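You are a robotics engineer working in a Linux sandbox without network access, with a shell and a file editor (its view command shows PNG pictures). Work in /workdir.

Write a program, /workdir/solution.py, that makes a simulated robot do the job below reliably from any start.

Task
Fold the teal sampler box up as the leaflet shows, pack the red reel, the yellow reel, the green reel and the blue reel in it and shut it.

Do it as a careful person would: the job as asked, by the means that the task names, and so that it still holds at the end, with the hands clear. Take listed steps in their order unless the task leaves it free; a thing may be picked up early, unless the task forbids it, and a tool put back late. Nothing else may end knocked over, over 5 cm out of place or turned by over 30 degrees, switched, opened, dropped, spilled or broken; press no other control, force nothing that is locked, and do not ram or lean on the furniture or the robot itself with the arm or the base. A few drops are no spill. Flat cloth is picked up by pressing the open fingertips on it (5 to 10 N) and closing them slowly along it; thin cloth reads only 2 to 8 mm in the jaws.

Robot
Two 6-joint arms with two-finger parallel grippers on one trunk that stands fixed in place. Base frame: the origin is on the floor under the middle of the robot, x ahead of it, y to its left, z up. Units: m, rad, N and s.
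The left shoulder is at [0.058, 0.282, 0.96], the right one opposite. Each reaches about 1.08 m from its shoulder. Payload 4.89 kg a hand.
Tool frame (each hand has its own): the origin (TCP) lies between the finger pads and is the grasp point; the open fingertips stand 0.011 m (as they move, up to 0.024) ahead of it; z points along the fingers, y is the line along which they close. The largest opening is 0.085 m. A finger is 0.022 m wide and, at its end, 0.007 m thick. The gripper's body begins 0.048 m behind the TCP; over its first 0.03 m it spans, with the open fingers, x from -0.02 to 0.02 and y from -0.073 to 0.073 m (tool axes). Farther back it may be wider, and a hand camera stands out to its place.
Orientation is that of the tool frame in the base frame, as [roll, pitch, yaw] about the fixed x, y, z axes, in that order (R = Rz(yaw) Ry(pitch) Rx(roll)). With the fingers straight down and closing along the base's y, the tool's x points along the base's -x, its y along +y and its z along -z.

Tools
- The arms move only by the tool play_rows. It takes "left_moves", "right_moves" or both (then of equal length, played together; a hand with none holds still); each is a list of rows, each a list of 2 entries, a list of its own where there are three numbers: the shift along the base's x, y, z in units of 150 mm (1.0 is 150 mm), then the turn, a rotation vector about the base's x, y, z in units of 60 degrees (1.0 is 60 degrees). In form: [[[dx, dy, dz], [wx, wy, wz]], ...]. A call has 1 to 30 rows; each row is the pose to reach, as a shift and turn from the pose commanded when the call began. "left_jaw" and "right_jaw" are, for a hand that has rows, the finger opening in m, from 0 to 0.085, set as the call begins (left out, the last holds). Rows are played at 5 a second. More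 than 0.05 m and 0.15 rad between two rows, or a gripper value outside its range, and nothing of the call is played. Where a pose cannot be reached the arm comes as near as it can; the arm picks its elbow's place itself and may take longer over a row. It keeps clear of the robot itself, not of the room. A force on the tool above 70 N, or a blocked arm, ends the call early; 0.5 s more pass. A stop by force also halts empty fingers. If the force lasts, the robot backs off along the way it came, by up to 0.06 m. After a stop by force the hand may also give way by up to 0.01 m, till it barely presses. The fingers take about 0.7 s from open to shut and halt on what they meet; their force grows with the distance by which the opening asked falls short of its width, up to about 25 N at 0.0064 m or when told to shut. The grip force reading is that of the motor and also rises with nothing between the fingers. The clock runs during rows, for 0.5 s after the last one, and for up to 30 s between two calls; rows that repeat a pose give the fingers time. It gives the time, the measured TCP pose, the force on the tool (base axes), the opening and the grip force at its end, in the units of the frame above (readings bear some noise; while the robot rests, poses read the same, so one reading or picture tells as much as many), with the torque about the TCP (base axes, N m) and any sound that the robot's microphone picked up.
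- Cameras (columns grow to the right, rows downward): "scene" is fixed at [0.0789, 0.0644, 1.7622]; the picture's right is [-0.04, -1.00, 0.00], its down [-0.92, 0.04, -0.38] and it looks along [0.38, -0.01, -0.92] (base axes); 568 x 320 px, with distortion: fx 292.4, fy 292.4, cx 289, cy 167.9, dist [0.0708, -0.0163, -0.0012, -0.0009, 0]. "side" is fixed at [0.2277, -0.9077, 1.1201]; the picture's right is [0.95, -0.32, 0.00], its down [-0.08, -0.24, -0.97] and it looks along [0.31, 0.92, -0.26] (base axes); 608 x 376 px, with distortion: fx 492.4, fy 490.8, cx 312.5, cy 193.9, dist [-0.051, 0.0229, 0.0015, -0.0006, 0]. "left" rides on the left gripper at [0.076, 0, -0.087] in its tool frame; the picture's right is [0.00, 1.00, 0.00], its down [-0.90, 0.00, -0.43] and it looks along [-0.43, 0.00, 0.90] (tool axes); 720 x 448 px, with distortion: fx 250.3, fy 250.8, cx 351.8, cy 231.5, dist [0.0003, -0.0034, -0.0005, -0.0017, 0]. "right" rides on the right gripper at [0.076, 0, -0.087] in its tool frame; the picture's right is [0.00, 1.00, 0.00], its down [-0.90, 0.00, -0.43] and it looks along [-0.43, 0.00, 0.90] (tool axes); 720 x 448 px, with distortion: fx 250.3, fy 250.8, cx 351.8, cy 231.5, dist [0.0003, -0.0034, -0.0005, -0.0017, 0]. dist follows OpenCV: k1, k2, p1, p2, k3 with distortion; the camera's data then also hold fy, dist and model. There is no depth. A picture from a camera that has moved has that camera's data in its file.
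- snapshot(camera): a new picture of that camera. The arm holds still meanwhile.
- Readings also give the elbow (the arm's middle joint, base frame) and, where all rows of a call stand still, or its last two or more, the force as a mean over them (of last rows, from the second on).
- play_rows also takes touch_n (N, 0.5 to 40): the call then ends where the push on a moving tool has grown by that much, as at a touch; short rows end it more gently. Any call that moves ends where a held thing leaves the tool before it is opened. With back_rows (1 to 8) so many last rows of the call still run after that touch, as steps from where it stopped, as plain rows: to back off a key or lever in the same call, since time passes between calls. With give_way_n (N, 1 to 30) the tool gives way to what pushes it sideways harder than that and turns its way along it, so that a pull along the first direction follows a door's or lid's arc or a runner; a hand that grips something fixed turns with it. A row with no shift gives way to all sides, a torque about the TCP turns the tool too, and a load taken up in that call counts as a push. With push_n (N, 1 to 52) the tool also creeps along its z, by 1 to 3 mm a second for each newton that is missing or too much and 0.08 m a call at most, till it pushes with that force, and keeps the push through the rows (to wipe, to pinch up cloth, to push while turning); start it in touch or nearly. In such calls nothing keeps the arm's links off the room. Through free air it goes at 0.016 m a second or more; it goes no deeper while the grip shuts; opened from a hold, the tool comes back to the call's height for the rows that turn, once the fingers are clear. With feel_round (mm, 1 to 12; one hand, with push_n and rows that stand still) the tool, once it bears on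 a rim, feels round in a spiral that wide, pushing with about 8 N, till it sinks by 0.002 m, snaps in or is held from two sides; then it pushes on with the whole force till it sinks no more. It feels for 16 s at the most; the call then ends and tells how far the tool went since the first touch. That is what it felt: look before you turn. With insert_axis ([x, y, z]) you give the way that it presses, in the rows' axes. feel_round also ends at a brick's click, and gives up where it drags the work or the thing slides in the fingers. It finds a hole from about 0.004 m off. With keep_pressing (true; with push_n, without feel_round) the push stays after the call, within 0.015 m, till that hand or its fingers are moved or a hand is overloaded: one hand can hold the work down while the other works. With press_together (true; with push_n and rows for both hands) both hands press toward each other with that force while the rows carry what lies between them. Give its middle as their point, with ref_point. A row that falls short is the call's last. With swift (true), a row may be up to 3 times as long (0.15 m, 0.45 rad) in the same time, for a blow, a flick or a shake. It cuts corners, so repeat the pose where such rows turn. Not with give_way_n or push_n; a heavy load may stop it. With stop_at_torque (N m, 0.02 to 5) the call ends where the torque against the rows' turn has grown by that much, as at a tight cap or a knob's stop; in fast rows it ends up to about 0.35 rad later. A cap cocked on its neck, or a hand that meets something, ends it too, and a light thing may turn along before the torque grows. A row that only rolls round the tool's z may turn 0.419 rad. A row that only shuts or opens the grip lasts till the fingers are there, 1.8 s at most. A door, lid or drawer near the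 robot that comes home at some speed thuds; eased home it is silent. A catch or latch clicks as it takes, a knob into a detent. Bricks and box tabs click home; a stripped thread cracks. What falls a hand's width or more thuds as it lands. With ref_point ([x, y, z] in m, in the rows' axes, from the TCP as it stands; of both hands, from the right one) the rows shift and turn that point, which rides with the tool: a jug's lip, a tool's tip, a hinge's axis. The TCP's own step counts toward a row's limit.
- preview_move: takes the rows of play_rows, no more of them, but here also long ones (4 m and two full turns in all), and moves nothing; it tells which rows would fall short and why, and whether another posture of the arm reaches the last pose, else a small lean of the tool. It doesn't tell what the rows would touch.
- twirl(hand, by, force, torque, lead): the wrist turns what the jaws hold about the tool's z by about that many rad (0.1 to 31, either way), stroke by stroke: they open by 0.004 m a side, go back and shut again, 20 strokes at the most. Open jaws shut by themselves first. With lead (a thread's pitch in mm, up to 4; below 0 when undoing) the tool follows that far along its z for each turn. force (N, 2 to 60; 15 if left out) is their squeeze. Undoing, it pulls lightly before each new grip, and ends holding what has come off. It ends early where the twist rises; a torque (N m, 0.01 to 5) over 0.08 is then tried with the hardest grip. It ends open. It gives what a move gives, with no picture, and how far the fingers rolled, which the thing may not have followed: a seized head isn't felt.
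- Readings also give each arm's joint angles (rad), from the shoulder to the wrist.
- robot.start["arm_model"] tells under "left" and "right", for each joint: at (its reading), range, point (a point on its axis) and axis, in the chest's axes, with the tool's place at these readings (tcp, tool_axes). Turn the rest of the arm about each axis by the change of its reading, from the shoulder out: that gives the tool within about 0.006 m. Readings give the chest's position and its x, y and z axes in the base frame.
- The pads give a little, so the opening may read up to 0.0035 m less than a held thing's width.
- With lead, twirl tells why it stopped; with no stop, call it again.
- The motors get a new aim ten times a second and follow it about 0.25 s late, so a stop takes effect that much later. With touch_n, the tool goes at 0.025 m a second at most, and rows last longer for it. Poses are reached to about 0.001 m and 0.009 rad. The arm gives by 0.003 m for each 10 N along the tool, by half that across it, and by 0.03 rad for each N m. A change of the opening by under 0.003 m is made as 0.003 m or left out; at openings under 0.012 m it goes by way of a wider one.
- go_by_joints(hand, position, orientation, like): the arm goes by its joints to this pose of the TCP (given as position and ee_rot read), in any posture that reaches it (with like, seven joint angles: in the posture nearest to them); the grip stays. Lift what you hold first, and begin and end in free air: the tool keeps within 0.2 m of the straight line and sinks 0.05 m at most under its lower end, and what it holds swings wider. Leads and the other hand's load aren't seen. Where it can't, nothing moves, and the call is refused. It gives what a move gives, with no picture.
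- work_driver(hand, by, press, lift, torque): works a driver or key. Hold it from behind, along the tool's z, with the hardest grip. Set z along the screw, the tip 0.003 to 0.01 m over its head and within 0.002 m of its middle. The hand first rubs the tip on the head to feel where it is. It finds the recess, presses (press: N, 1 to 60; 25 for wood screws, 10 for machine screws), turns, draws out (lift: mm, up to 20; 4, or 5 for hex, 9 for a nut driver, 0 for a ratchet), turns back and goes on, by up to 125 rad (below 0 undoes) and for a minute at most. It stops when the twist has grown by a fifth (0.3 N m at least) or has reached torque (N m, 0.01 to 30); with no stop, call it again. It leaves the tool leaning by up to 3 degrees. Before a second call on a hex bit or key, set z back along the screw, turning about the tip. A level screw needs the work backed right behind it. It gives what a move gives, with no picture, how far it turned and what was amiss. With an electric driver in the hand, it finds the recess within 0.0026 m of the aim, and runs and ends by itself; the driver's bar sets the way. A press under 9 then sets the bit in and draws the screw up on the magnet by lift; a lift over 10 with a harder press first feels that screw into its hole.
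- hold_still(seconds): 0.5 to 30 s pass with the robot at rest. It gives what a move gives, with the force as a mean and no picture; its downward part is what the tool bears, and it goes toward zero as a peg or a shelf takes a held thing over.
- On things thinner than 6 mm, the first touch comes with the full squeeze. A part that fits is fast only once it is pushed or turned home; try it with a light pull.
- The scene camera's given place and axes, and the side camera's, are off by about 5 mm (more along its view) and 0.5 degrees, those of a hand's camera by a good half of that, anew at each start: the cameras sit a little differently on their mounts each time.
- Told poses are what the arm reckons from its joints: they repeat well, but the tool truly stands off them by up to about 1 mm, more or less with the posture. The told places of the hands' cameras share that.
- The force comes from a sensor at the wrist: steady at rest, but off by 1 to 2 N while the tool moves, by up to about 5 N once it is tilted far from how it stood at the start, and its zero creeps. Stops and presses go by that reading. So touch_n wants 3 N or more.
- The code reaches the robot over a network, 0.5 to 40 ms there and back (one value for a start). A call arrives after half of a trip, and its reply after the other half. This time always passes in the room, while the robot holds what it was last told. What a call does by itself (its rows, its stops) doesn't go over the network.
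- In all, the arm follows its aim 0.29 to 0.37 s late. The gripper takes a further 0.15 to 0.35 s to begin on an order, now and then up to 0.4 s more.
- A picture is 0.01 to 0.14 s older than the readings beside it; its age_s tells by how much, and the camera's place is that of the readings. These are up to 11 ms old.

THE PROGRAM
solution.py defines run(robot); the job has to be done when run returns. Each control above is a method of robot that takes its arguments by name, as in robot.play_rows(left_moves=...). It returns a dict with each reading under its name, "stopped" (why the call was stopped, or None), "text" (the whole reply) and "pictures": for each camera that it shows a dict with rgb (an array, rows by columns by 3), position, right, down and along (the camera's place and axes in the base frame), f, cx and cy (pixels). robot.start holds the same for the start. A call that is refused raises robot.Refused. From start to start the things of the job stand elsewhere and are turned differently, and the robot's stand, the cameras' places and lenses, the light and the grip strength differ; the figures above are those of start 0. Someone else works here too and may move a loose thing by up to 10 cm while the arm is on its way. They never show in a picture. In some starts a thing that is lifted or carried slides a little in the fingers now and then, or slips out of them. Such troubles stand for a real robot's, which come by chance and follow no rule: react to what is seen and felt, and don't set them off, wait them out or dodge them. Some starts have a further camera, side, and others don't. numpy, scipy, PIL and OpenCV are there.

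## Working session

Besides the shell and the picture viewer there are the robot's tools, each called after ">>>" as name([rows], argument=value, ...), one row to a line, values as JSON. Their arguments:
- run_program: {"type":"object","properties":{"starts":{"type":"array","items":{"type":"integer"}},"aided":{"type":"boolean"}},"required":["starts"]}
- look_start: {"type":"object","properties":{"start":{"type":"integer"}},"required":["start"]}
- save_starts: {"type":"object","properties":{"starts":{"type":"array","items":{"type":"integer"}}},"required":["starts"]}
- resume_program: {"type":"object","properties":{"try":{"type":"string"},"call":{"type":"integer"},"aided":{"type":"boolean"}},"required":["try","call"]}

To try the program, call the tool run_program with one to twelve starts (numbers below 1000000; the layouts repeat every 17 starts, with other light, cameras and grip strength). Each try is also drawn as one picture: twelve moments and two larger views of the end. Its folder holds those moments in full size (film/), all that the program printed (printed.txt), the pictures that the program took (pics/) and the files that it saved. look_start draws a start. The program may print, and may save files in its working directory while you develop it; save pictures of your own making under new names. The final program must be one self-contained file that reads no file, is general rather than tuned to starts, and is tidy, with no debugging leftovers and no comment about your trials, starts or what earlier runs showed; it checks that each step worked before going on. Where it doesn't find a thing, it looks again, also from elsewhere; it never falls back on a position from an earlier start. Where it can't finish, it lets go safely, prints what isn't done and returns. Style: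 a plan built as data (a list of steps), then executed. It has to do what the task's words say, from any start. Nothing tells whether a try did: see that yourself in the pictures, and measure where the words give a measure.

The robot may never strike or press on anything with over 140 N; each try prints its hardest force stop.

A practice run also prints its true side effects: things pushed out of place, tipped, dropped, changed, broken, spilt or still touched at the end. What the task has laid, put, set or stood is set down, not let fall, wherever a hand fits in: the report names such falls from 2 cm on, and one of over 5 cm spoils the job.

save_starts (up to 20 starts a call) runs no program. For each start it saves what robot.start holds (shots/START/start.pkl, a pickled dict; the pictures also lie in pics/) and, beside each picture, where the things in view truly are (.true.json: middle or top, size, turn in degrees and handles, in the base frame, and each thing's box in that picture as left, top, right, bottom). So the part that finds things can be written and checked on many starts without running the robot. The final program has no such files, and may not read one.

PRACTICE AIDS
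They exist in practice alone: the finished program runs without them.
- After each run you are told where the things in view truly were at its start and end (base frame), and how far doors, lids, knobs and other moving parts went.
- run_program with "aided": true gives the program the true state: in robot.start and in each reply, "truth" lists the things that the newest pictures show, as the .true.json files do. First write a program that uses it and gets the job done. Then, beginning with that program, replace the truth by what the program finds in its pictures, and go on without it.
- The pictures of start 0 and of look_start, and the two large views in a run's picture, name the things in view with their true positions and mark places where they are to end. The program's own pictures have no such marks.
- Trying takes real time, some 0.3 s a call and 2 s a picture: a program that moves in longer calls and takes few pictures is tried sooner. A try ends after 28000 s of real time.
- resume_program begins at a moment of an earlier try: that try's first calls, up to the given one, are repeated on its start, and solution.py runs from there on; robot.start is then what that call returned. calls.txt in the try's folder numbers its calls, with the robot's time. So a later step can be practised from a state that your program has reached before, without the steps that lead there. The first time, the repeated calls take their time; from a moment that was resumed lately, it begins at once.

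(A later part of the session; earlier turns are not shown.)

```bash
cd /workdir && sed -n 860,1330p solution.py
```

```text
            bench.go({self.hand: [self.at(radius, low)]}, step=0.8, rest=2)
            missing = push - self.push()
            radius -= np.clip(missing / 3, -2, 3)
            if missing < 5:
                break
        bench.go({self.hand: [self.on(angle, radius, np.interp(angle, (0, 20), (-min(low, w - 0.8), 0.8 - w)))
                              for angle in (0, 0, *range(5, top + 1, 5))]})
        lifted = np.linalg.norm(bench.force(self.hand)) > 2.5
        bench.go({self.hand: [self.on(top - 15, self.length - 2), self.on(top - 35, self.length + 4),
                              self.at(self.length + 4, 14), self.at(self.length + 3, 2.5)]}, step=12)
        if not lifted:
            raise Failed("the card's edge slipped off the finger")


def measure(bench, name, low=0, high=130):
    """Read a panel's angle off the newest views."""
    angle = best_angles(bench.box, bench.views, [name], [{name: angle} for angle in range(low, high)])[name]
    bench.box.angles[name] = angle if angle > 2 else 0
    return angle


def fold_up(bench, attempt, name, v):
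    """Crease a side, a wing or the flap so that it stands up by itself."""
    if attempt:
        make_room(bench, attempt, [name], v)
    stroke, angle = Stroke(bench, name), bench.box.angles[name]
    fold, length = stroke.fold, stroke.length
    low, high = fold.rests
    w = stroke.set_down()
    if angle < 12:
        bench.box.angles[name] = 1
        stroke.pry(w, 17 + 2 * attempt, 55)
    again = angle > 60
    overbend = min(fold.overbend + 4 * again, 175)
    path = [stroke.at(length - 5, 2.5), *(stroke.on(angle, length - 1, length / 3) for angle in (35, 50, 70)),
            *(stroke.on(angle, length - 9) for angle in np.linspace(90, overbend, 5))]
    bench.box.angles[name] = 90
    bench.go({fold.hand: path}, step=8)
    if fold.seconds + again:
        bench.arms.wait(fold.seconds + again * attempt)
    bench.go({fold.hand: [stroke.on(overbend - 20, length - 6), stroke.on(overbend - 50, length + 7)]}, step=12)
    bench.look(v)
    if not low <= measure(bench, name) <= high:
        raise Failed(f"it rests at {bench.box.angles[name]:.0f} degrees")


def fold_ears(bench, attempt, hand):
    """Crease the two ears of a side inward, then set that side upright again."""
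    side, other, angles = SIGN[hand], OTHER[hand], bench.box.angles
    ears = {hand + " front ear": (-1, 158), hand + " back ear": (1, 166)}

    def finger(u, v, w):
        # Beside the ear that is nearer to the robot, the wrist leans away from the shoulder.
        lean = np.interp(u, (65, 110), (0, 12)) * (v * bench.box.facing < -60)
        return bench.pose(hand, side * u, v, w, (0, lean * bench.box.facing))

    def holder(w):
        return bench.pose(other, -side * 38, 0, w, (-side * 20, 0))

    def behind(end, angle, w=8):
        c, s = cos_sin(angle)
        return finger(82 - 38 * s + 1.5 * c + 11 * np.clip(3 * c, -1, 1),
                      end * (68.5 + 38 * c + 1.5 * s + 7 * np.clip(3 * s, -1, 1)), w)

    bench.go({hand: [finger(122, -100, 70)], other: [holder(70), holder(12)]})
    bench.hold_down(other, (-side * 38, 0), (-side * 20, 0), 22)
    for name, (end, overbend) in ears.items():
        if angles[name] < 70:
            u, v = min(((122, 100), (122, 110), (117, 94), (110, 86)),
                       key=lambda spot: bench.intrusion(finger(spot[0], end * spot[1], 0)[0], 16, (-200,)))
            bench.go({hand: [finger(u, end * v, 65), finger(u, end * v, 40)]}, step=30)
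            if bench.arms.move({hand: [finger(u, end * v, 8)]}, step=5, touch_n=10):
                raise Failed("something is under the fingers")
            overbend = min(overbend + 6 * attempt, 174)
            bench.go({hand: [behind(end, angle) for angle in np.linspace(0, overbend, 12)]}, step=14, rest=2)
            bench.go({hand: [behind(end, overbend - 30), behind(end, overbend - 35, 65)]}, step=25)
    bench.go({hand: [finger(115, 0, 65)] + [finger(u, 0, 37) for u in (115, 103, 90, 90, 90, 110)]})
    bench.look()
    upright = measure(bench, hand + " side", 60, 110)
    turned = [measure(bench, name, -30) for name in ears]
    if not (84 <= upright <= 96 and 70 <= min(turned) and max(turned) <= 100):
        raise Failed(f"the side rests at {upright:.0f} degrees, its ears at {turned[0]:.0f} and {turned[1]:.0f}")


def roll_front(bench, attempt):
    """Raise the front wall with the right finger, which then keeps it up.

    Fresh creases are stiff: rolling the inner wall over the ears takes the front wall along.
    Once they have been folded, the front wall itself is pushed up and held by its top.
    Gives the finger's way out, and the opening that spans both walls.
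    """
    def finger(v, w, lean=0):
        return bench.pose("right", 30, v, w, (min(lean, 10), lean))

    stroke, angles = Stroke(bench, "inner wall"), bench.box.angles
    if attempt:
        angles.update(best_angles(bench.box, bench.views, ["front wall", "inner wall"], [
            {"front wall": front, "wall top": bend / 3, "inner wall": bend / 1.5}
            for front in range(0, 76, 4) for bend in range(0, 121, 4)]))
    raised, bent = angles["front wall"], angles["wall top"] + angles["inner wall"]
    w = stroke.set_down()
    if raised > 20 and bent > 70:
        upward = [(-140, 6), (-116, 16), (-100, 28), (-80, 42), (-77, 50), (-71, 53), (-64, 52), (-65, 43)]
        bench.go({"right": [bench.pose("right", 32, v, w, (10, 0)) for v, w in upward]}, step=8)
        return [], 80
    angles["inner wall"] = 45
    if raised + bent < 14:
        stroke.pry(w, 16 + 2 * attempt, 75)
    rising = [(-166, 3), (-162, 14), (-156, 27), (-147, 39), (-136, 50), (-119, 63), (-96, 76), (-68, 83), (-48, 77)]
    over = [finger(-36, 64), finger(-29, 50), finger(-30, 38, 5)]
    bench.go({"right": [bench.pose("right", 12, v, w) for v, w in rising] + over}, step=10, rest=2)
    if bench.force("right")[2] < 1.5:
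        raise Failed("the front wall hasn't come up")
    bench.go({"right": [finger(-36, 29, 10), finger(-41, 20, 15), *(finger(-43, w, 15) for w in (10, 6, 2, -1)),
                        finger(-42, -4, 15)]}, step=8)
    return [finger(-35, 30, 15), finger(-40, 62, 5)], 42


def fold_front(bench, attempt):
    """Fold the double front wall, pinch it together and press on it till its tabs click into the floor."""
    arms = bench.arms
    clicks = arms.clicks + 2

    def on_wall(v, depth):
        return bench.pose("right", 30, v + 2.5 - 0.12 * max(depth, 0) * bench.box.facing, 51 - depth, (10, 0))

    def tongs(v, w):
        return bench.pose("left", -35, v, w, (-12, 0))

    def press(v, opening, depth):
        arms.move({"left": [tongs(v, 6)], "right": [on_wall(v, depth)]}, jaws={"left": opening}, step=4, rest=4)

    way_out, span = roll_front(bench, attempt)
    bench.rise(70, ["left"])
    bench.go({"left": [tongs(-62, 70)] * 3 + [tongs(-62, 12), tongs(-62, 7)]}, jaws={"left": span}, step=25)
    for w in (6, 5, 4):
        if bench.grip("left", 0, tongs(-67.5, w)) < 14:
            break
        bench.grip("left", 30, tongs(-64, w))
    if not 6 < arms.opening("left") < 14:
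        bench.grip("left", 50)
        bench.rise(90, ["left"])
        raise Failed("the double wall isn't between the fingers")
    v = bench.tip("left")[1]
    bench.go({"right": [*way_out, on_wall(v, -9)]}, step=20)
    bench.go({"right": [on_wall(v, 9)]}, step=4, rest=2)
    # A hard pinch brings the tabs over their slots; only a light one lets the inner wall slide down.
    for opening, depth in ((7, 11), (0, 8), (6, 14), (0, 8), (8.5, 15), (0, 8), (7.5, 18), (0, 8), (9, 18)):
        if arms.clicks < clicks:
            press(v, opening, depth)
    press(v, 12, 17)
    bench.grip("left", 40, tongs(v, 10))
    bench.rise(70)
    bench.latched = arms.clicks >= clicks
    if not bench.latched:
        raise Failed("the tabs didn't click home")
    bench.box.angles.update({"front wall": 89.4, "wall top": 80, "inner wall": 99})
    bench.look(100)


def on_lid(back, lid, along, inward):
    """(v, w) of a point along the lid and inward of it, with the back wall and the lid at these angles."""
    angles = {"back wall": back, "lid": lid}
    return Box(0, 0, 0, 0).folded("lid", np.array([0, PANELS["lid"].crease[1] + along, CARD / 2 + inward]), angles)[1:]


def raise_back(bench, attempt):
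    """Take the lid by its right wing and swing it up, which creases the back wall."""
    facing = bench.box.facing

    def tongs(angle, lean, off=0):
        c, s = cos_sin(lean)
        v, w = on_lid(angle, 0, 80, 24)
        tip, turn = bench.pose("right", 76, v + (10 - off) * s, w - (10 - off) * c, (0, -lean), (0, -facing))
        wing_slant = np.radians(-5 * facing) * np.array([0, *cos_sin(angle)]) @ bench.box.axes()
        return tip, Rotation.from_rotvec(wing_slant) * turn

    def holder(w):
        return bench.pose("left", -15, 10, w, (-20, -10))

    bench.go({"left": [holder(125), holder(70), holder(12)], "right": [tongs(0, 0, 110), tongs(0, 0, 55), tongs(0, 0)]},
             jaws={"right": 50}, step=25)
    bench.hold_down("left", (-15, 10), (-20, -10), 27)
    if not 1 < bench.grip("right", 0, tongs(0, 0)) < 7:
        raise Failed("the wing isn't between the fingers")
    bench.box.angles.update({"back wall": 34, "lid": 5})
    bench.go({"right": [tongs(angle, angle / 2) for angle in range(10, 91, 10)]}, step=25, rest=3)
    bench.go({"right": [tongs(angle, 45) for angle in (80, 70, 60)]}, step=25)
    held = bench.arms.opening("right") > 1
    bench.grip("right", 40, tongs(60, 45))
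    for _ in range(2):
        if not bench.arms.move({"right": [tongs(60, 45, 65)]}):
            break
    bench.look(-30)
    if not held:
        raise Failed("the wing slipped out of the fingers")


# ------------------------------------------------------------------- packing

SLOTS = {"red": (33, -23), "yellow": (33, 32), "green": (-33, -23), "blue": (-33, 32)}
CARRY_HEIGHT, REEL_JAW, GRIP_DEPTH = 80, 58, 7


def obstacles(bench, colour):
    """Points on what a hand has to keep off while it handles this reel."""
    table = bench.box.table
    rim = REEL_RADIUS * np.stack(cos_sin(np.arange(0, 360, 20)), -1)
    others = {**bench.reels, **{name: bench.box.to_base((*place, 0))[:2] for name, place in bench.packed.items()}}
    points = [at_height(place + rim, table + REEL_HEIGHT + CARD) for name, place in others.items() if name != colour]
    way, distance = bench.borders[-1]
    line = np.arange(-500, 500, 15)[:, None] * way[::-1] * (1, -1)
    points += [at_height(line + way * (distance + 0.4 * w), table + w) for w in range(0, 200, 25)]
    return np.concatenate(points + [bench.outline(16)])


def roomiest_way(points, tips, headings, enough):
    """Of these headings of the hand's camera, the first that keeps the hand enough off the points at all the tips."""
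    ways = [np.array([*cos_sin(heading), 0]) for heading in headings]
    gaps = [min(hand_gap(points, tip, way, REEL_JAW) for tip in tips) for way in ways]
    return ways[np.argmax(np.minimum(gaps, enough))]


def seek_reel(bench, colour):
    """Look for a reel from several sides, where it was last and around the box; gives its middle and its axis."""
    box = bench.box.pose[:2]
    near = bench.reels.get(colour, box + (0, 150))
    for place in (0.7 * near + 0.3 * box, box + (0, 200), box + (-100, 0), box + (120, 0)):
        place[0] = np.clip(place[0], 330, bench.borders[-1][1] - 50)
        views = bench.overview(place - (30, 0), 160, True) + bench.overview(place + (40, 0), 160, False)
        cover, middle, axis = fit_reel(views, colour, bench.box.table, place - 220, place + 220)
        if colour in bench.spot_reels(views, place, 300) and cover < 0.25:
            return at_height(bench.reels[colour], bench.box.table + (CARD + REEL_HEIGHT) / 2), UP
        if cover > 0.1:
            bench.reels[colour] = middle[:2]
            return middle, axis
    raise Failed("the reel isn't to be seen")


def top_near(views, middle, reach):
    """The middle of the standing reel that the views show within reach of this one; None if there is none."""
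    tops = find_reel_tops(views, middle[2] + REEL_HEIGHT / 2, middle[:2] - 50, middle[:2] + 50)
    return next((at_height(top, middle[2]) for top in tops if np.linalg.norm(top - middle[:2]) < reach), None)


def take_reel(bench, attempt, colour):
    """Grip a reel and lift it to beside the box. Gives the hand, the lean that stands the reel up, and the way back."""
    box, arms = bench.box, bench.arms
    if attempt or colour not in bench.reels:
        middle, axis = seek_reel(bench, colour)
    else:
        middle, axis = at_height(bench.reels[colour], box.table + REEL_HEIGHT / 2), UP
    u, v, w = box.from_base(middle)
    hand = "left" if u < 90 else "right"
    side, other, height = SIGN[hand], OTHER[hand], max(CARRY_HEIGHT, w + 35)
    above = box.to_base((u, v, height))
    gate = box.to_base((side * max(abs(u), 150), 20, height)) if v > 20 and abs(u) > 90 else above

    standing = axis[2] > 0.94
    if standing:
        headings = -side * np.roll([135, 45, 155, 115, 65, 180, 90], -attempt)
    else:
        bearing = -side * np.degrees(np.arctan2(axis[1], axis[0]))
        headings = -side * ((bearing + np.array([0, 90]) - 50) % 180 + 50)
    way = roomiest_way(obstacles(bench, colour), [middle - UP * GRIP_DEPTH, *np.linspace(gate, above, 5)], headings,
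                       10 if standing else 0)
    tilt = 0 if standing or abs(unit(axis[:2]) @ way[:2]) < 0.7 else np.degrees(np.arctan2(axis @ way, axis[2]))
    tilt += 180 * (tilt < -75)
    lean = np.clip(tilt, -30, 15)
    turn = tool_turn(way, lean * way)
    start = bench.above(hand, height + 12)[0]
    aside = bench.pose(other, -side * 230, -30, max(125, bench.tip(other)[2]))
    bench.go({hand: [(at_height(gate[:2], start[2]), turn), (above, turn)], other: [aside]},
             jaws={hand: REEL_JAW}, rest=2)
    if standing:
        middle = top_near(bench.snapshots(hand), middle, 20)
        if middle is None:
            raise Failed("the reel has been moved")

    tip = middle + turn.apply(UP * (GRIP_DEPTH if standing else 12))
    bench.go({hand: [(tip + UP * (31 if standing else 45), turn)]})
    held = not bench.touch({hand: [(tip, turn)]}) or arms.pose(hand)[0][2] < middle[2]
    held = held and 27 < bench.grip(hand, 20) < 52
    if not held:
        bench.grip(hand, REEL_JAW)
    lost = arms.move({hand: [bench.above(hand, height), (gate, turn)]}, step=25)
    if not held or lost or arms.opening(hand) < 27:
        raise Failed("the reel slipped out of the fingers" if held else "the reel isn't in the fingers")
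    return hand, np.clip(lean - tilt, -35, 15), [(gate, turn), (above, turn)]


def pack_reel(bench, attempt, colour):
    """Take a reel from above and stand it in its quarter of the box, or as near to that as there is room."""
    box, arms = bench.box, bench.arms
    bench.packed.pop(colour, None)
    hand, lean, way_back = take_reel(bench, attempt, colour)
    spots = grid((-37, -27), (38, 39), 1).reshape(-1, 2)
    crowding = sum(np.maximum(50 - np.linalg.norm(spots - place, axis=1), 0) for place in bench.packed.values())
    slot = box.to_base(at_height(spots[np.argmin(np.linalg.norm(spots - SLOTS[colour], axis=1) + 9 * crowding)],
                                 CARD + REEL_HEIGHT / 2))
    tip, toward_robot = slot - UP * GRIP_DEPTH, box.pose[2] + 180 * (box.facing > 0)
    way = roomiest_way(obstacles(bench, colour), [tip], toward_robot + np.array([0, -12, 12, -24, 24]), 5)
    turn = tool_turn(way, lean * way)
    bench.reels[colour] = (arms.pose(hand)[0] + slot)[:2] / 2
    if arms.move({hand: [(np.append(tip[:2], arms.pose(hand)[0][2]), turn)]}, step=25) or arms.opening(hand) < 27:
        raise Failed("the reel slipped out of the fingers")
    bench.touch({hand: [(tip + UP * w, turn) for w in (6, 4, 2, 1, 0, -1, -2, -3, -4)]})
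    if arms.pose(hand)[0][2] > tip[2] + 20:
        bench.reels[colour] = way_back[-1][0][:2]
        bench.go({hand: [bench.above(hand, CARRY_HEIGHT), *way_back]}, step=25)
        raise Failed("something is in the reel's place")
    bench.grip(hand, REEL_JAW - 4)
    bench.reels[colour] = slot[:2]
    bench.rise(CARRY_HEIGHT, [hand])
    middle = top_near(bench.snapshots(hand), slot, 10)
    if middle is None:
        raise Failed("the reel doesn't stand in its place")
    bench.packed[colour] = box.from_base(middle)[:2]


def check_reels(bench, attempt):
    """Make sure that all four reels still stand in the box, clear of where the wings and the flap go."""
    if not attempt:
        bench.look(-30)
    views = bench.hover({hand: bench.pose(hand, 75 * side, 0, 125, camera=(0, -bench.box.facing))
                         for hand, side in SIGN.items()})
    for colour in COLOURS:
        place = bench.box.to_base((*bench.packed.get(colour, SLOTS[colour]), CARD + REEL_HEIGHT / 2))
        middle = top_near(views, place, 21)
        if middle is None:
            pack_reel(bench, attempt + 1, colour)
            raise Failed(f"the {colour} reel had to be packed again")
        if np.any(np.abs(bench.box.from_base(middle)[:2] - (0, 7)) > (48, 41)):
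            bench.reels[colour] = middle[:2]
            pack_reel(bench, 0, colour)
            raise Failed(f"the {colour} reel had to be set again")


# ------------------------------------------------------------------ shutting

def tuck_flap(bench):
    """Swing the lid over and bend its flap into the box. The left finger holds the box, then backs it.

    The lid's crease, as long as it is fresh, is stiff enough to take the back wall upright with it.
    """
    box = bench.box
    creased = box.angles["lid"] > 20

    def holder(w):
        return bench.pose("left", -25, -70, w, (-18, -18), (0, -1))

    def backing(u, v, w):
        return bench.pose("left", u, v, w, (-15, 8))

    def finger(v, w, lean=(12, 0)):
        return bench.pose("right", 15, v, w, lean, (0, -box.facing))

    def by_ridge(slope, v=1, w=2, back=77 if creased else 90):
        back = min(back, slope - 8)
        return finger(*on_lid(back, slope - back, PANELS["lid"].length, 0) + (v, w))

    def on_flap(lid, flap, along=15):
        point = at_height(PANELS["flap"].crease + (0, along), 0)
        _, v, w = box.folded("flap", point, {"back wall": 90, "lid": lid, "flap": flap})
        return finger(v - 10.6, w - 2.8, (0, -15))

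    def gently(path, step):
        bench.go({"right": path}, step=step)
        if np.linalg.norm(bench.force("right")) > 12:
            raise Failed("the lid catches on something")

    start = on_lid(box.angles["back wall"], box.angles["lid"], PANELS["lid"].length, 0) + (35, -30)
    bench.go({"left": [holder(125), holder(80), holder(54)],
              "right": [bench.above("right", 215), finger(start[0], 215), finger(*start)]}, step=45)
    bench.go({"left": [holder(39)]}, step=3)
    box.angles.update({"back wall": 50, "lid": 40})
    gently([by_ridge(slope, 12.5, -20) for slope in (48, 58, 68, 78, 90) if not creased] + [by_ridge(102, 14, -15)], 25)
    gently([by_ridge(110, 16, -10), by_ridge(120, 15, -4)], 20)
    gently([by_ridge(127, 10), by_ridge(132), by_ridge(136)], 20)
    bench.go({"left": [holder(56)]}, step=15)
    bench.go({"left": [backing(-150, -70, 80), backing(-150, 120, 80), backing(15, 120, 60), backing(15, 105, 37)],
              "right": [by_ridge(145), by_ridge(152)]})
    bench.go({"left": [backing(15, 92, 37), backing(15, 82, 37)],
              "right": [by_ridge(152), by_ridge(152, back=90)]}, step=6)
    rest = box.angles["flap"] - 4
    bending = [on_flap(66.5, flap) for flap in np.linspace(rest, 103, 4)]
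    gently([by_ridge(156, back=90), on_flap(66, rest, 0), *bending], 5)
    gently([on_flap(72, 108), *[on_flap(79, 110)] * 4], 4)
    if bench.force("right")[1] > -1.5:
        raise Failed("the flap slipped off the finger")
    bench.go({"right": [finger(-71, 50, (0, -15)), finger(-71, 44, (0, -15))]}, step=3)


def shut_lid(bench, attempt):
    """Tuck the flap in, press the lid down flush with the walls, and see that it stays so."""
    def finger(u, v, w):
        return bench.pose("left", u, v, w, (-25, 12))

    tuck_flap(bench)
    bench.go({"left": [finger(15, 92, 42), finger(0, 90, 65), finger(-45, -10, 85)]}, step=25)
    bench.go({"left": [finger(-45, -10, 62)]}, step=8)
    turn = bench.arms.pose("right")[1]
    way_out = bench.box.to_base([(15, -72, 52), (15, -85, 55), (40, -100, 90)])
    bench.go({"right": [(place, turn) for place in way_out]}, step=15)
    bench.go({"left": [finger(-45, -10, 53)]}, step=4, rest=10)
    bench.go({"left": [finger(-45, -10, 75)]}, step=10)
    angle, agreement = lid_angle(bench.box, bench.overview(bench.box.pose[:2] + (50, 0), 170, False))
    if agreement < 0.55 or not 88 < angle < 96:
        raise Failed("the lid doesn't stay shut")


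# ------------------------------------------------------------------ the plan

Step = namedtuple("Step", "what action arguments tries", defaults=((), 3))

PLAN = [
    Step("find the blank", survey),
    Step("make room for the walls", make_room, (("left side", "right side", "inner wall"), 0)),
    Step("fold the right side up", fold_up, ("right side", 0)),
    Step("fold the left side up", fold_up, ("left side", 0)),
    Step("fold the left ears in", fold_ears, ("left",)),
    Step("fold the right ears in", fold_ears, ("right",)),
    Step("fold the front wall up and lock it", fold_front),
    Step("make room for the lid", make_room, (("left wing", "right wing", "flap"), 100)),
    Step("crease the right wing", fold_up, ("right wing", 130)),
    Step("crease the left wing", fold_up, ("left wing", 130)),
    Step("crease the flap", fold_up, ("flap", 130)),
    Step("fold the back wall up", raise_back),
    *(Step(f"pack the {colour} reel", pack_reel, (colour,), 8) for colour in COLOURS),
    Step("check the reels", check_reels, (), 5),
    Step("shut the lid", shut_lid),
]


def let_go(bench):
    """Set down or release whatever a hand holds, and lift both hands clear."""
    arms = bench.arms
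    for hand in HANDS:
        opening = arms.opening(hand)
        if opening > arms.jaw[hand] + 1.5:
            if opening > 30:
                place, turn = arms.pose(hand)
                bench.touch({hand: [(place - UP * bench.tip(hand)[2], turn)]})
            bench.grip(hand, min(opening + 14, 85))
    if bench.box:
        bench.rise(max(CARRY_HEIGHT, bench.outline(2)[:, 2].max() - bench.box.table + 25))


def carry_out(bench, step):
    """Try a step till its checks pass; gives what was last amiss if they never do."""
    for attempt in range(step.tries):
        try:
            if attempt and bench.borders:
                bench.look(-30)
            return step.action(bench, attempt, *step.arguments)
        except (Failed, bench.robot.Refused) as trouble:
            amiss = str(trouble)
            print(f"{step.what}: {amiss}")
            let_go(bench)
    return amiss


def run(robot):
    bench = Bench(robot)
    for index, step in enumerate(PLAN):
        if carry_out(bench, step):
            print("Not done: " + "; ".join(rest.what for rest in PLAN[index:]) + ".")
            return
    print("The box is folded, packed and shut.")
```

>>> run_program(starts=[1024,1025,1026,1027,1028,1029,1030,1031,1032,1033,1034,1035])

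```text
start 1024: the program ran to its end; ended at 426 s after 219 calls; force stops 0; side effects: none; picture: runs/056_start1024/film.png
truly, at the start (base frame, m): teal sampler box middle [0.381, -0.181, 0.746], turned -101.0 degrees; red reel middle [0.276, 0.024, 0.761], turned 145.0 degrees; teal sampler box inside top [0.383, -0.181, 0.748], turned -101.0 degrees; yellow reel middle [0.361, 0.027, 0.761], turned -65.0 degrees; green reel middle [0.44, 0.063, 0.761], turned -92.0 degrees; blue reel middle [0.533, 0.055, 0.761], turned -37.0 degrees; light switch rocker middle [0.886, -0.25, 1.143], turned to 7.0 degrees (shut -7.0, open 7.0); end board middle [0.515, 0.11, 0.765], turned 0.0 degrees; corner post middle [0.57, 0.185, 0.768], turned -90.0 degrees; corner post middle [0.57, 0.235, 0.768], turned -90.0 degrees; corner post middle [0.57, 0.285, 0.768], turned -90.0 degrees; side rail middle [0.62, 0.26, 0.753], turned -90.0 degrees; teal sampler box right lid wing middle [0.545, -0.309, 0.746], turned to 0.0 degrees (shut 90.0, open 0.0); side rail middle [0.668, 0.26, 0.753], turned -90.0 degrees; teal sampler box lid flap middle [0.644, -0.233, 0.746], turned to 0.0 degrees (shut 90.0, open 0.0); corner post middle [0.57, 0.335, 0.768], turned -90.0 degrees
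truly, at the end (base frame, m): teal sampler box middle [0.401, -0.185, 0.746], turned -102.0 degrees; red reel middle [0.371, -0.212, 0.764], turned 179.0 degrees; teal sampler box inside top [0.403, -0.185, 0.748], turned -102.0 degrees; yellow reel middle [0.427, -0.223, 0.764], turned -33.0 degrees; green reel middle [0.386, -0.148, 0.764], turned -83.0 degrees; blue reel middle [0.44, -0.159, 0.764], turned -27.0 degrees; teal sampler box left lid wing middle [0.421, -0.111, 0.774], turned to 94.1 degrees (shut 90.0, open 0.0); teal sampler box right back ear middle [0.457, -0.253, 0.769], turned to 89.4 degrees (shut 90.0, open 0.0); teal sampler box left side middle [0.418, -0.105, 0.769], turned to 89.6 degrees (shut 90.0, open 0.0); teal sampler box right lid wing middle [0.39, -0.26, 0.774], turned to 93.8 degrees (shut 90.0, open 0.0); teal sampler box right side middle [0.385, -0.265, 0.769], turned to 89.6 degrees (shut 90.0, open 0.0); teal sampler box left back ear middle [0.48, -0.143, 0.769], turned to 89.4 degrees (shut 90.0, open 0.0); teal sampler box lid middle [0.408, -0.186, 0.791], turned to 93.0 degrees (shut 90.0, open 0.0); teal sampler box back wall middle [0.472, -0.199, 0.769], turned to 87.2 degrees (shut 90.0, open 0.0); teal sampler box left front ear middle [0.345, -0.119, 0.769], turned to 89.6 degrees (shut 90.0, open 0.0); teal sampler box wall top middle [0.334, -0.171, 0.791], turned to 91.7 degrees (shut 90.0, open 0.0)
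truly, parts that move: light switch rocker turns from -7 (shut) to 7 (open) degrees: 7 at the start, 7 to 7 on the way, 7 at the end; teal sampler box right lid wing turns from 90 (shut) to 0 (open) degrees: 0 at the start, -0.2 to 170.3 on the way, 93.8 at the end; teal sampler box lid flap turns from 90 (shut) to 0 (open) degrees: 0 at the start, 0 to 124.8 on the way, 86.5 at the end; teal sampler box right back ear turns from 90 (shut) to 0 (open) degrees: 0 at the start, -55.8 to 166 on the way, 89.4 at the end; teal sampler box left side turns from 90 (shut) to 0 (open) degrees: 0 at the start, 0 to 151.1 on the way, 89.6 at the end; teal sampler box left back ear turns from 90 (shut) to 0 (open) degrees: 0 at the start, -46.1 to 169.9 on the way, 89.4 at the end; teal sampler box right side turns from 90 (shut) to 0 (open) degrees: -0 at the start, -0 to 153.7 on the way, 89.6 at the end; teal sampler box back wall turns from 90 (shut) to 0 (open) degrees: -0 at the start, -0.7 to 90.6 on the way, 87.2 at the end
The box is folded, packed and shut.

start 1025: the program ran to its end; ended at 461 s after 233 calls; force stops 0; side effects: none; picture: runs/056_start1025/film.png
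truly, at the start (base frame, m): teal sampler box middle [0.406, -0.078, 0.746], turned -97.0 degrees; red reel middle [0.332, 0.13, 0.761], turned -52.0 degrees; teal sampler box inside top [0.407, -0.078, 0.748], turned -97.0 degrees; yellow reel middle [0.618, 0.081, 0.761], turned 95.0 degrees; green reel middle [0.422, 0.13, 0.761], turned -91.0 degrees; blue reel middle [0.55, 0.154, 0.761], turned -68.0 degrees; corner post middle [0.57, 0.335, 0.768], turned -90.0 degrees; corner post middle [0.57, 0.285, 0.768], turned -90.0 degrees; corner post middle [0.57, 0.385, 0.768], turned -90.0 degrees; side rail middle [0.62, 0.36, 0.753], turned -90.0 degrees; corner post middle [0.57, 0.435, 0.768], turned -90.0 degrees; side rail middle [0.668, 0.36, 0.753], turned -90.0 degrees; end board middle [0.515, 0.21, 0.765], turned 0.0 degrees; teal sampler box right lid wing middle [0.579, -0.194, 0.746], turned to 0.0 degrees (shut 90.0, open 0.0); light switch rocker middle [0.886, -0.15, 1.143], turned to 7.0 degrees (shut -7.0, open 7.0); show tray leaflet middle [0.804, 0.475, 0.884], turned -90.0 degrees
truly, at the end (base frame, m): teal sampler box middle [0.383, -0.069, 0.746], turned -96.0 degrees; red reel middle [0.357, -0.1, 0.764], turned -13.0 degrees; teal sampler box inside top [0.385, -0.07, 0.748], turned -96.0 degrees; yellow reel middle [0.414, -0.106, 0.764], turned 134.0 degrees; green reel middle [0.365, -0.034, 0.764], turned -28.0 degrees; blue reel middle [0.421, -0.04, 0.764], turned -8.0 degrees; teal sampler box left lid wing middle [0.395, 0.006, 0.775], turned to 93.7 degrees (shut 90.0, open 0.0); teal sampler box right lid wing middle [0.379, -0.145, 0.775], turned to 93.6 degrees (shut 90.0, open 0.0); teal sampler box right back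 ear middle [0.445, -0.133, 0.769], turned to 89.4 degrees (shut 90.0, open 0.0); teal sampler box left side middle [0.392, 0.012, 0.769], turned to 89.1 degrees (shut 90.0, open 0.0); teal sampler box right side middle [0.375, -0.151, 0.769], turned to 89.1 degrees (shut 90.0, open 0.0); teal sampler box left back ear middle [0.457, -0.021, 0.769], turned to 89.4 degrees (shut 90.0, open 0.0); teal sampler box lid middle [0.39, -0.07, 0.792], turned to 92.4 degrees (shut 90.0, open 0.0); teal sampler box back wall middle [0.455, -0.077, 0.769], turned to 87.2 degrees (shut 90.0, open 0.0); teal sampler box left front ear middle [0.321, -0.009, 0.769], turned to 89.6 degrees (shut 90.0, open 0.0); teal sampler box wall top middle [0.315, -0.062, 0.792], turned to 82.4 degrees (shut 90.0, open 0.0)
truly, parts that move: teal sampler box right lid wing turns from 90 (shut) to 0 (open) degrees: 0 at the start, 0 to 169.7 on the way, 93.6 at the end; light switch rocker turns from -7 (shut) to 7 (open) degrees: 7 at the start, 7 to 7 on the way, 7 at the end; teal sampler box right back ear turns from 90 (shut) to 0 (open) degrees: 0 at the start, -55.4 to 166.7 on the way, 89.4 at the end; teal sampler box left back ear turns from 90 (shut) to 0 (open) degrees: 0 at the start, -48.1 to 168.4 on the way, 89.4 at the end; teal sampler box left side turns from 90 (shut) to 0 (open) degrees: 0 at the start, 0 to 151.5 on the way, 89.1 at the end; teal sampler box right side turns from 90 (shut) to 0 (open) degrees: 0 at the start, 0 to 153.6 on the way, 89.1 at the end; teal sampler box back wall turns from 90 (shut) to 0 (open) degrees: -0 at the start, -0.6 to 90.5 on the way, 87.2 at the end; teal sampler box left lid wing turns from 90 (shut) to 0 (open) degrees: 0 at the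 start, 0 to 169.1 on the way, 93.7 at the end
fold the front wall up and lock it: the front wall hasn't come up
The box is folded, packed and shut.

start 1026: the program ran to its end; ended at 457 s after 223 calls; force stops 0; side effects: none; picture: runs/056_start1026/film.png
truly, at the start (base frame, m): teal sampler box middle [0.453, -0.126, 0.746], turned -99.0 degrees; red reel middle [0.369, 0.11, 0.761], turned -96.0 degrees; teal sampler box inside top [0.454, -0.126, 0.748], turned -99.0 degrees; yellow reel middle [0.497, 0.071, 0.761], turned -114.0 degrees; green reel middle [0.596, 0.046, 0.761], turned -81.0 degrees; blue reel middle [0.349, 0.042, 0.761], turned 5.0 degrees; end board middle [0.615, 0.16, 0.765], turned 0.0 degrees; end board middle [0.43, 0.16, 0.765], turned 0.0 degrees; show tray middle [0.491, 0.31, 0.757], turned -90.0 degrees; teal sampler box right lid wing middle [0.621, -0.249, 0.746], turned to 0.0 degrees (shut 90.0, open 0.0); corner post middle [0.67, 0.235, 0.768], turned -90.0 degrees; corner post middle [0.67, 0.285, 0.768], turned -90.0 degrees; teal sampler box lid middle [0.634, -0.156, 0.746], turned to -0.0 degrees (shut 90.0, open 0.0); teal sampler box lid flap middle [0.717, -0.169, 0.746], turned to 0.0 degrees (shut 90.0, open 0.0); teal sampler box right back ear middle [0.528, -0.244, 0.746], turned to 0.0 degrees (shut 90.0, open 0.0); corner post middle [0.67, 0.335, 0.768], turned -90.0 degrees
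truly, at the end (base frame, m): teal sampler box middle [0.503, -0.121, 0.746], turned -98.0 degrees; red reel middle [0.474, -0.151, 0.764], turned 32.0 degrees; teal sampler box inside top [0.504, -0.122, 0.748], turned -98.0 degrees; yellow reel middle [0.53, -0.159, 0.764], turned -78.0 degrees; green reel middle [0.484, -0.086, 0.764], turned -44.0 degrees; blue reel middle [0.539, -0.093, 0.764], turned 42.0 degrees; teal sampler box left lid wing middle [0.517, -0.047, 0.774], turned to 93.7 degrees (shut 90.0, open 0.0); teal sampler box right back ear middle [0.563, -0.187, 0.769], turned to 89.3 degrees (shut 90.0, open 0.0); teal sampler box left side middle [0.514, -0.04, 0.769], turned to 89.2 degrees (shut 90.0, open 0.0); teal sampler box right lid wing middle [0.496, -0.197, 0.774], turned to 93.8 degrees (shut 90.0, open 0.0); teal sampler box right side middle [0.491, -0.202, 0.769], turned to 89.2 degrees (shut 90.0, open 0.0); teal sampler box left back ear middle [0.578, -0.075, 0.769], turned to 89.3 degrees (shut 90.0, open 0.0); teal sampler box lid middle [0.51, -0.122, 0.791], turned to 93.0 degrees (shut 90.0, open 0.0); teal sampler box back wall middle [0.575, -0.131, 0.769], turned to 87.2 degrees (shut 90.0, open 0.0); teal sampler box left front ear middle [0.442, -0.059, 0.769], turned to 89.6 degrees (shut 90.0, open 0.0); teal sampler box wall top middle [0.435, -0.112, 0.792], turned to 89.2 degrees (shut 90.0, open 0.0)
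truly, parts that move: teal sampler box right lid wing turns from 90 (shut) to 0 (open) degrees: 0 at the start, 0 to 168.8 on the way, 93.8 at the end; teal sampler box lid turns from 90 (shut) to 0 (open) degrees: -0 at the start, -3.8 to 93 on the way, 93 at the end; teal sampler box lid flap turns from 90 (shut) to 0 (open) degrees: 0 at the start, 0 to 126.3 on the way, 86.6 at the end; teal sampler box right back ear turns from 90 (shut) to 0 (open) degrees: 0 at the start, -50.2 to 169.8 on the way, 89.3 at the end; teal sampler box left back ear turns from 90 (shut) to 0 (open) degrees: 0 at the start, -54 to 165.3 on the way, 89.3 at the end; teal sampler box left side turns from 90 (shut) to 0 (open) degrees: 0 at the start, 0 to 153.2 on the way, 89.2 at the end; teal sampler box right side turns from 90 (shut) to 0 (open) degrees: 0 at the start, 0 to 152.1 on the way, 89.2 at the end; teal sampler box back wall turns from 90 (shut) to 0 (open) degrees: -0 at the start, -0.6 to 90.6 on the way, 87.2 at the end
The box is folded, packed and shut.

start 1027: the program ran to its end; ended at 427 s after 210 calls; force stops 0; side effects: none; picture: runs/056_start1027/film.png
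truly, at the start (base frame, m): teal sampler box middle [0.526, -0.167, 0.746], turned 70.0 degrees; red reel middle [0.286, 0.053, 0.761], turned -97.0 degrees; teal sampler box inside top [0.524, -0.166, 0.748], turned 70.0 degrees; yellow reel middle [0.355, 0.058, 0.761], turned -86.0 degrees; green reel middle [0.456, 0.023, 0.761], turned -82.0 degrees; blue reel middle [0.546, 0.002, 0.761], turned 173.0 degrees; teal sampler box left front ear middle [0.581, -0.298, 0.746], turned to -0.0 degrees (shut 90.0, open 0.0); teal sampler box left side middle [0.49, -0.265, 0.746], turned to 0.0 degrees (shut 90.0, open 0.0); teal sampler box front wall middle [0.615, -0.199, 0.746], turned to -0.0 degrees (shut 90.0, open 0.0); teal sampler box wall top middle [0.639, -0.208, 0.746], turned to -0.0 degrees (shut 90.0, open 0.0); teal sampler box inner wall middle [0.663, -0.217, 0.746], turned to 0.0 degrees (shut 90.0, open 0.0); teal sampler box left back ear middle [0.402, -0.233, 0.746], turned to 0.0 degrees (shut 90.0, open 0.0); end board middle [0.515, 0.11, 0.765], turned 0.0 degrees; corner post middle [0.57, 0.185, 0.768], turned -90.0 degrees; corner post middle [0.57, 0.235, 0.768], turned -90.0 degrees; teal sampler box back wall middle [0.437, -0.135, 0.746], turned to -0.0 degrees (shut 90.0, open 0.0)
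truly, at the end (base frame, m): teal sampler box middle [0.524, -0.167, 0.746], turned 70.0 degrees; red reel middle [0.535, -0.206, 0.764], turned -72.0 degrees; teal sampler box inside top [0.522, -0.167, 0.748], turned 70.0 degrees; yellow reel middle [0.482, -0.187, 0.764], turned -62.0 degrees; green reel middle [0.558, -0.144, 0.764], turned 57.0 degrees; blue reel middle [0.504, -0.125, 0.764], turned -162.0 degrees; teal sampler box right lid wing middle [0.546, -0.095, 0.775], turned to 94.5 degrees (shut 90.0, open 0.0); teal sampler box wall top middle [0.588, -0.191, 0.792], turned to 85.1 degrees (shut 90.0, open 0.0); teal sampler box left front ear middle [0.57, -0.241, 0.769], turned to 89.6 degrees (shut 90.0, open 0.0); teal sampler box right side middle [0.552, -0.091, 0.769], turned to 89.1 degrees (shut 90.0, open 0.0); teal sampler box left lid wing middle [0.494, -0.237, 0.775], turned to 94.6 degrees (shut 90.0, open 0.0); teal sampler box lid flap middle [0.581, -0.188, 0.774], turned to 86.8 degrees (shut 90.0, open 0.0); teal sampler box left side middle [0.496, -0.244, 0.769], turned to 89.1 degrees (shut 90.0, open 0.0); teal sampler box front wall middle [0.591, -0.192, 0.769], turned to 89.4 degrees (shut 90.0, open 0.0); teal sampler box inner wall middle [0.585, -0.19, 0.77], turned to 94.0 degrees (shut 90.0, open 0.0); teal sampler box lid middle [0.517, -0.165, 0.792], turned to 92.7 degrees (shut 90.0, open 0.0)
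truly, parts that move: teal sampler box left front ear turns from 90 (shut) to 0 (open) degrees: -0 at the start, -52.9 to 157.2 on the way, 89.6 at the end; teal sampler box left side turns from 90 (shut) to 0 (open) degrees: 0 at the start, 0 to 152.9 on the way, 89.1 at the end; teal sampler box front wall turns from 90 (shut) to 0 (open) degrees: -0 at the start, -0.2 to 90.7 on the way, 89.4 at the end; teal sampler box wall top turns from 90 (shut) to 0 (open) degrees: -0 at the start, -0 to 86.8 on the way, 85.1 at the end; teal sampler box inner wall turns from 90 (shut) to 0 (open) degrees: 0 at the start, 0 to 123.5 on the way, 94 at the end; teal sampler box left back ear turns from 90 (shut) to 0 (open) degrees: 0 at the start, -52.9 to 165.9 on the way, 89.5 at the end; teal sampler box back wall turns from 90 (shut) to 0 (open) degrees: -0 at the start, -0.9 to 90.5 on the way, 89.7 at the end; teal sampler box right back ear turns from 90 (shut) to 0 (open) degrees: 0 at the start, -47.8 to 164.8 on the way, 89.4 at the end
The box is folded, packed and shut.

start 1028: the program ran to its end; ended at 459 s after 228 calls; force stops 0; side effects: none; picture: runs/056_start1028/film.png
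truly, at the start (base frame, m): teal sampler box middle [0.368, -0.108, 0.746], turned -86.0 degrees; red reel middle [0.283, 0.112, 0.761], turned -91.0 degrees; teal sampler box inside top [0.37, -0.108, 0.748], turned -86.0 degrees; yellow reel middle [0.376, 0.09, 0.761], turned -69.0 degrees; green reel middle [0.596, 0.081, 0.761], turned 33.0 degrees; blue reel middle [0.503, 0.083, 0.761], turned -157.0 degrees; end board middle [0.515, 0.16, 0.765], turned 0.0 degrees; corner post middle [0.57, 0.235, 0.768], turned -90.0 degrees; corner post middle [0.57, 0.285, 0.768], turned -90.0 degrees; corner post middle [0.57, 0.335, 0.768], turned -90.0 degrees; side rail middle [0.62, 0.31, 0.753], turned -90.0 degrees; light switch rocker middle [0.886, -0.2, 1.143], turned to 7.0 degrees (shut -7.0, open 7.0); teal sampler box right lid wing middle [0.56, -0.189, 0.746], turned to 0.0 degrees (shut 90.0, open 0.0); end board middle [0.33, 0.16, 0.765], turned 0.0 degrees; teal sampler box left lid wing middle [0.547, -0.002, 0.746], turned to 0.0 degrees (shut 90.0, open 0.0); side rail middle [0.668, 0.31, 0.753], turned -90.0 degrees
truly, at the end (base frame, m): teal sampler box middle [0.383, -0.11, 0.746], turned -85.0 degrees; red reel middle [0.361, -0.145, 0.764], turned -41.0 degrees; teal sampler box inside top [0.384, -0.11, 0.748], turned -85.0 degrees; yellow reel middle [0.418, -0.14, 0.764], turned -20.0 degrees; green reel middle [0.356, -0.079, 0.764], turned 58.0 degrees; blue reel middle [0.412, -0.075, 0.764], turned -131.0 degrees; teal sampler box right lid wing middle [0.393, -0.185, 0.775], turned to 94.3 degrees (shut 90.0, open 0.0); teal sampler box left lid wing middle [0.38, -0.034, 0.775], turned to 94.0 degrees (shut 90.0, open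 0.0); teal sampler box right side middle [0.39, -0.192, 0.769], turned to 89.3 degrees (shut 90.0, open 0.0); teal sampler box left back ear middle [0.446, -0.048, 0.769], turned to 89.3 degrees (shut 90.0, open 0.0); teal sampler box left side middle [0.376, -0.029, 0.769], turned to 89.3 degrees (shut 90.0, open 0.0); teal sampler box right back ear middle [0.456, -0.16, 0.769], turned to 89.3 degrees (shut 90.0, open 0.0); teal sampler box lid middle [0.39, -0.11, 0.792], turned to 92.5 degrees (shut 90.0, open 0.0); teal sampler box back wall middle [0.455, -0.104, 0.769], turned to 87.2 degrees (shut 90.0, open 0.0); teal sampler box right front ear middle [0.319, -0.169, 0.769], turned to 89.6 degrees (shut 90.0, open 0.0); teal sampler box wall top middle [0.314, -0.116, 0.792], turned to 89.5 degrees (shut 90.0, open 0.0)
truly, parts that move: light switch rocker turns from -7 (shut) to 7 (open) degrees: 7 at the start, 7 to 7 on the way, 7 at the end; teal sampler box right lid wing turns from 90 (shut) to 0 (open) degrees: 0 at the start, 0 to 171.1 on the way, 94.3 at the end; teal sampler box left lid wing turns from 90 (shut) to 0 (open) degrees: 0 at the start, 0 to 169.7 on the way, 94 at the end; teal sampler box right back ear turns from 90 (shut) to 0 (open) degrees: 0 at the start, -58.5 to 165.7 on the way, 89.3 at the end; teal sampler box left back ear turns from 90 (shut) to 0 (open) degrees: 0 at the start, -46 to 171.7 on the way, 89.3 at the end; teal sampler box right side turns from 90 (shut) to 0 (open) degrees: 0 at the start, 0 to 154.5 on the way, 89.3 at the end; teal sampler box left side turns from 90 (shut) to 0 (open) degrees: 0 at the start, 0 to 151 on the way, 89.3 at the end; teal sampler box back wall turns from 90 (shut) to 0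 (open) degrees: -0 at the start, -0.7 to 90.7 on the way, 87.2 at the end
The box is folded, packed and shut.

start 1029: the program ran to its end; ended at 454 s after 223 calls; force stops 0; side effects: none; picture: runs/056_start1029/film.png
truly, at the start (base frame, m): teal sampler box middle [0.548, -0.012, 0.746], turned -120.0 degrees; red reel middle [0.414, 0.178, 0.761], turned 62.0 degrees; teal sampler box inside top [0.55, -0.013, 0.748], turned -120.0 degrees; yellow reel middle [0.529, 0.198, 0.761], turned -78.0 degrees; green reel middle [0.594, 0.179, 0.761], turned -94.0 degrees; blue reel middle [0.73, 0.126, 0.761], turned 140.0 degrees; teal sampler box right back ear middle [0.577, -0.149, 0.746], turned to 0.0 degrees (shut 90.0, open 0.0); teal sampler box right lid wing middle [0.662, -0.187, 0.746], turned to 0.0 degrees (shut 90.0, open 0.0); teal sampler box right side middle [0.496, -0.102, 0.746], turned to 0.0 degrees (shut 90.0, open 0.0); teal sampler box back wall middle [0.63, -0.059, 0.746], turned to -0.0 degrees (shut 90.0, open 0.0); teal sampler box lid middle [0.707, -0.104, 0.746], turned to -0.0 degrees (shut 90.0, open 0.0); teal sampler box lid flap middle [0.78, -0.146, 0.746], turned to 0.0 degrees (shut 90.0, open 0.0); show tray middle [0.541, 0.41, 0.757], turned -90.0 degrees; teal sampler box right front ear middle [0.412, -0.053, 0.746], turned to -0.0 degrees (shut 90.0, open 0.0); corner post middle [0.72, 0.385, 0.768], turned -90.0 degrees; end board middle [0.665, 0.26, 0.765], turned 0.0 degrees
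truly, at the end (base frame, m): teal sampler box middle [0.548, -0.01, 0.746], turned -119.0 degrees; red reel middle [0.511, -0.027, 0.764], turned 77.0 degrees; teal sampler box inside top [0.55, -0.011, 0.748], turned -119.0 degrees; yellow reel middle [0.561, -0.054, 0.764], turned -62.0 degrees; green reel middle [0.544, 0.031, 0.764], turned -54.0 degrees; blue reel middle [0.595, 0.004, 0.764], turned -87.0 degrees; teal sampler box left lid wing middle [0.589, 0.054, 0.774], turned to 95.2 degrees (shut 90.0, open 0.0); teal sampler box right back ear middle [0.581, -0.092, 0.769], turned to 89.3 degrees (shut 90.0, open 0.0); teal sampler box left side middle [0.588, 0.062, 0.769], turned to 89.2 degrees (shut 90.0, open 0.0); teal sampler box back wall middle [0.612, -0.045, 0.769], turned to 87.2 degrees (shut 90.0, open 0.0); teal sampler box right lid wing middle [0.515, -0.078, 0.774], turned to 93.9 degrees (shut 90.0, open 0.0); teal sampler box lid middle [0.554, -0.013, 0.791], turned to 92.9 degrees (shut 90.0, open 0.0); teal sampler box left front ear middle [0.514, 0.07, 0.769], turned to 89.6 degrees (shut 90.0, open 0.0); teal sampler box right side middle [0.509, -0.081, 0.769], turned to 89.2 degrees (shut 90.0, open 0.0); teal sampler box left back ear middle [0.635, 0.006, 0.769], turned to 89.3 degrees (shut 90.0, open 0.0); teal sampler box wall top middle [0.488, 0.023, 0.792], turned to 87.8 degrees (shut 90.0, open 0.0)
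truly, parts that move: teal sampler box right back ear turns from 90 (shut) to 0 (open) degrees: 0 at the start, -51.4 to 168.8 on the way, 89.3 at the end; teal sampler box right lid wing turns from 90 (shut) to 0 (open) degrees: 0 at the start, -0.7 to 170 on the way, 93.9 at the end; teal sampler box right side turns from 90 (shut) to 0 (open) degrees: 0 at the start, 0 to 152.5 on the way, 89.2 at the end; teal sampler box back wall turns from 90 (shut) to 0 (open) degrees: -0 at the start, -0.7 to 90.6 on the way, 87.2 at the end; teal sampler box lid turns from 90 (shut) to 0 (open) degrees: -0 at the start, -4 to 92.9 on the way, 92.9 at the end; teal sampler box lid flap turns from 90 (shut) to 0 (open) degrees: 0 at the start, 0 to 125.6 on the way, 86.6 at the end; teal sampler box right front ear turns from 90 (shut) to 0 (open) degrees: -0 at the start, -51.4 to 157.6 on the way, 89.6 at the end; teal sampler box left side turns from 90 (shut) to 0 (open) degrees: 0 at the start, 0 to 151.7 on the way, 89.2 at the end
pack the blue reel: the reel has been moved
The box is folded, packed and shut.

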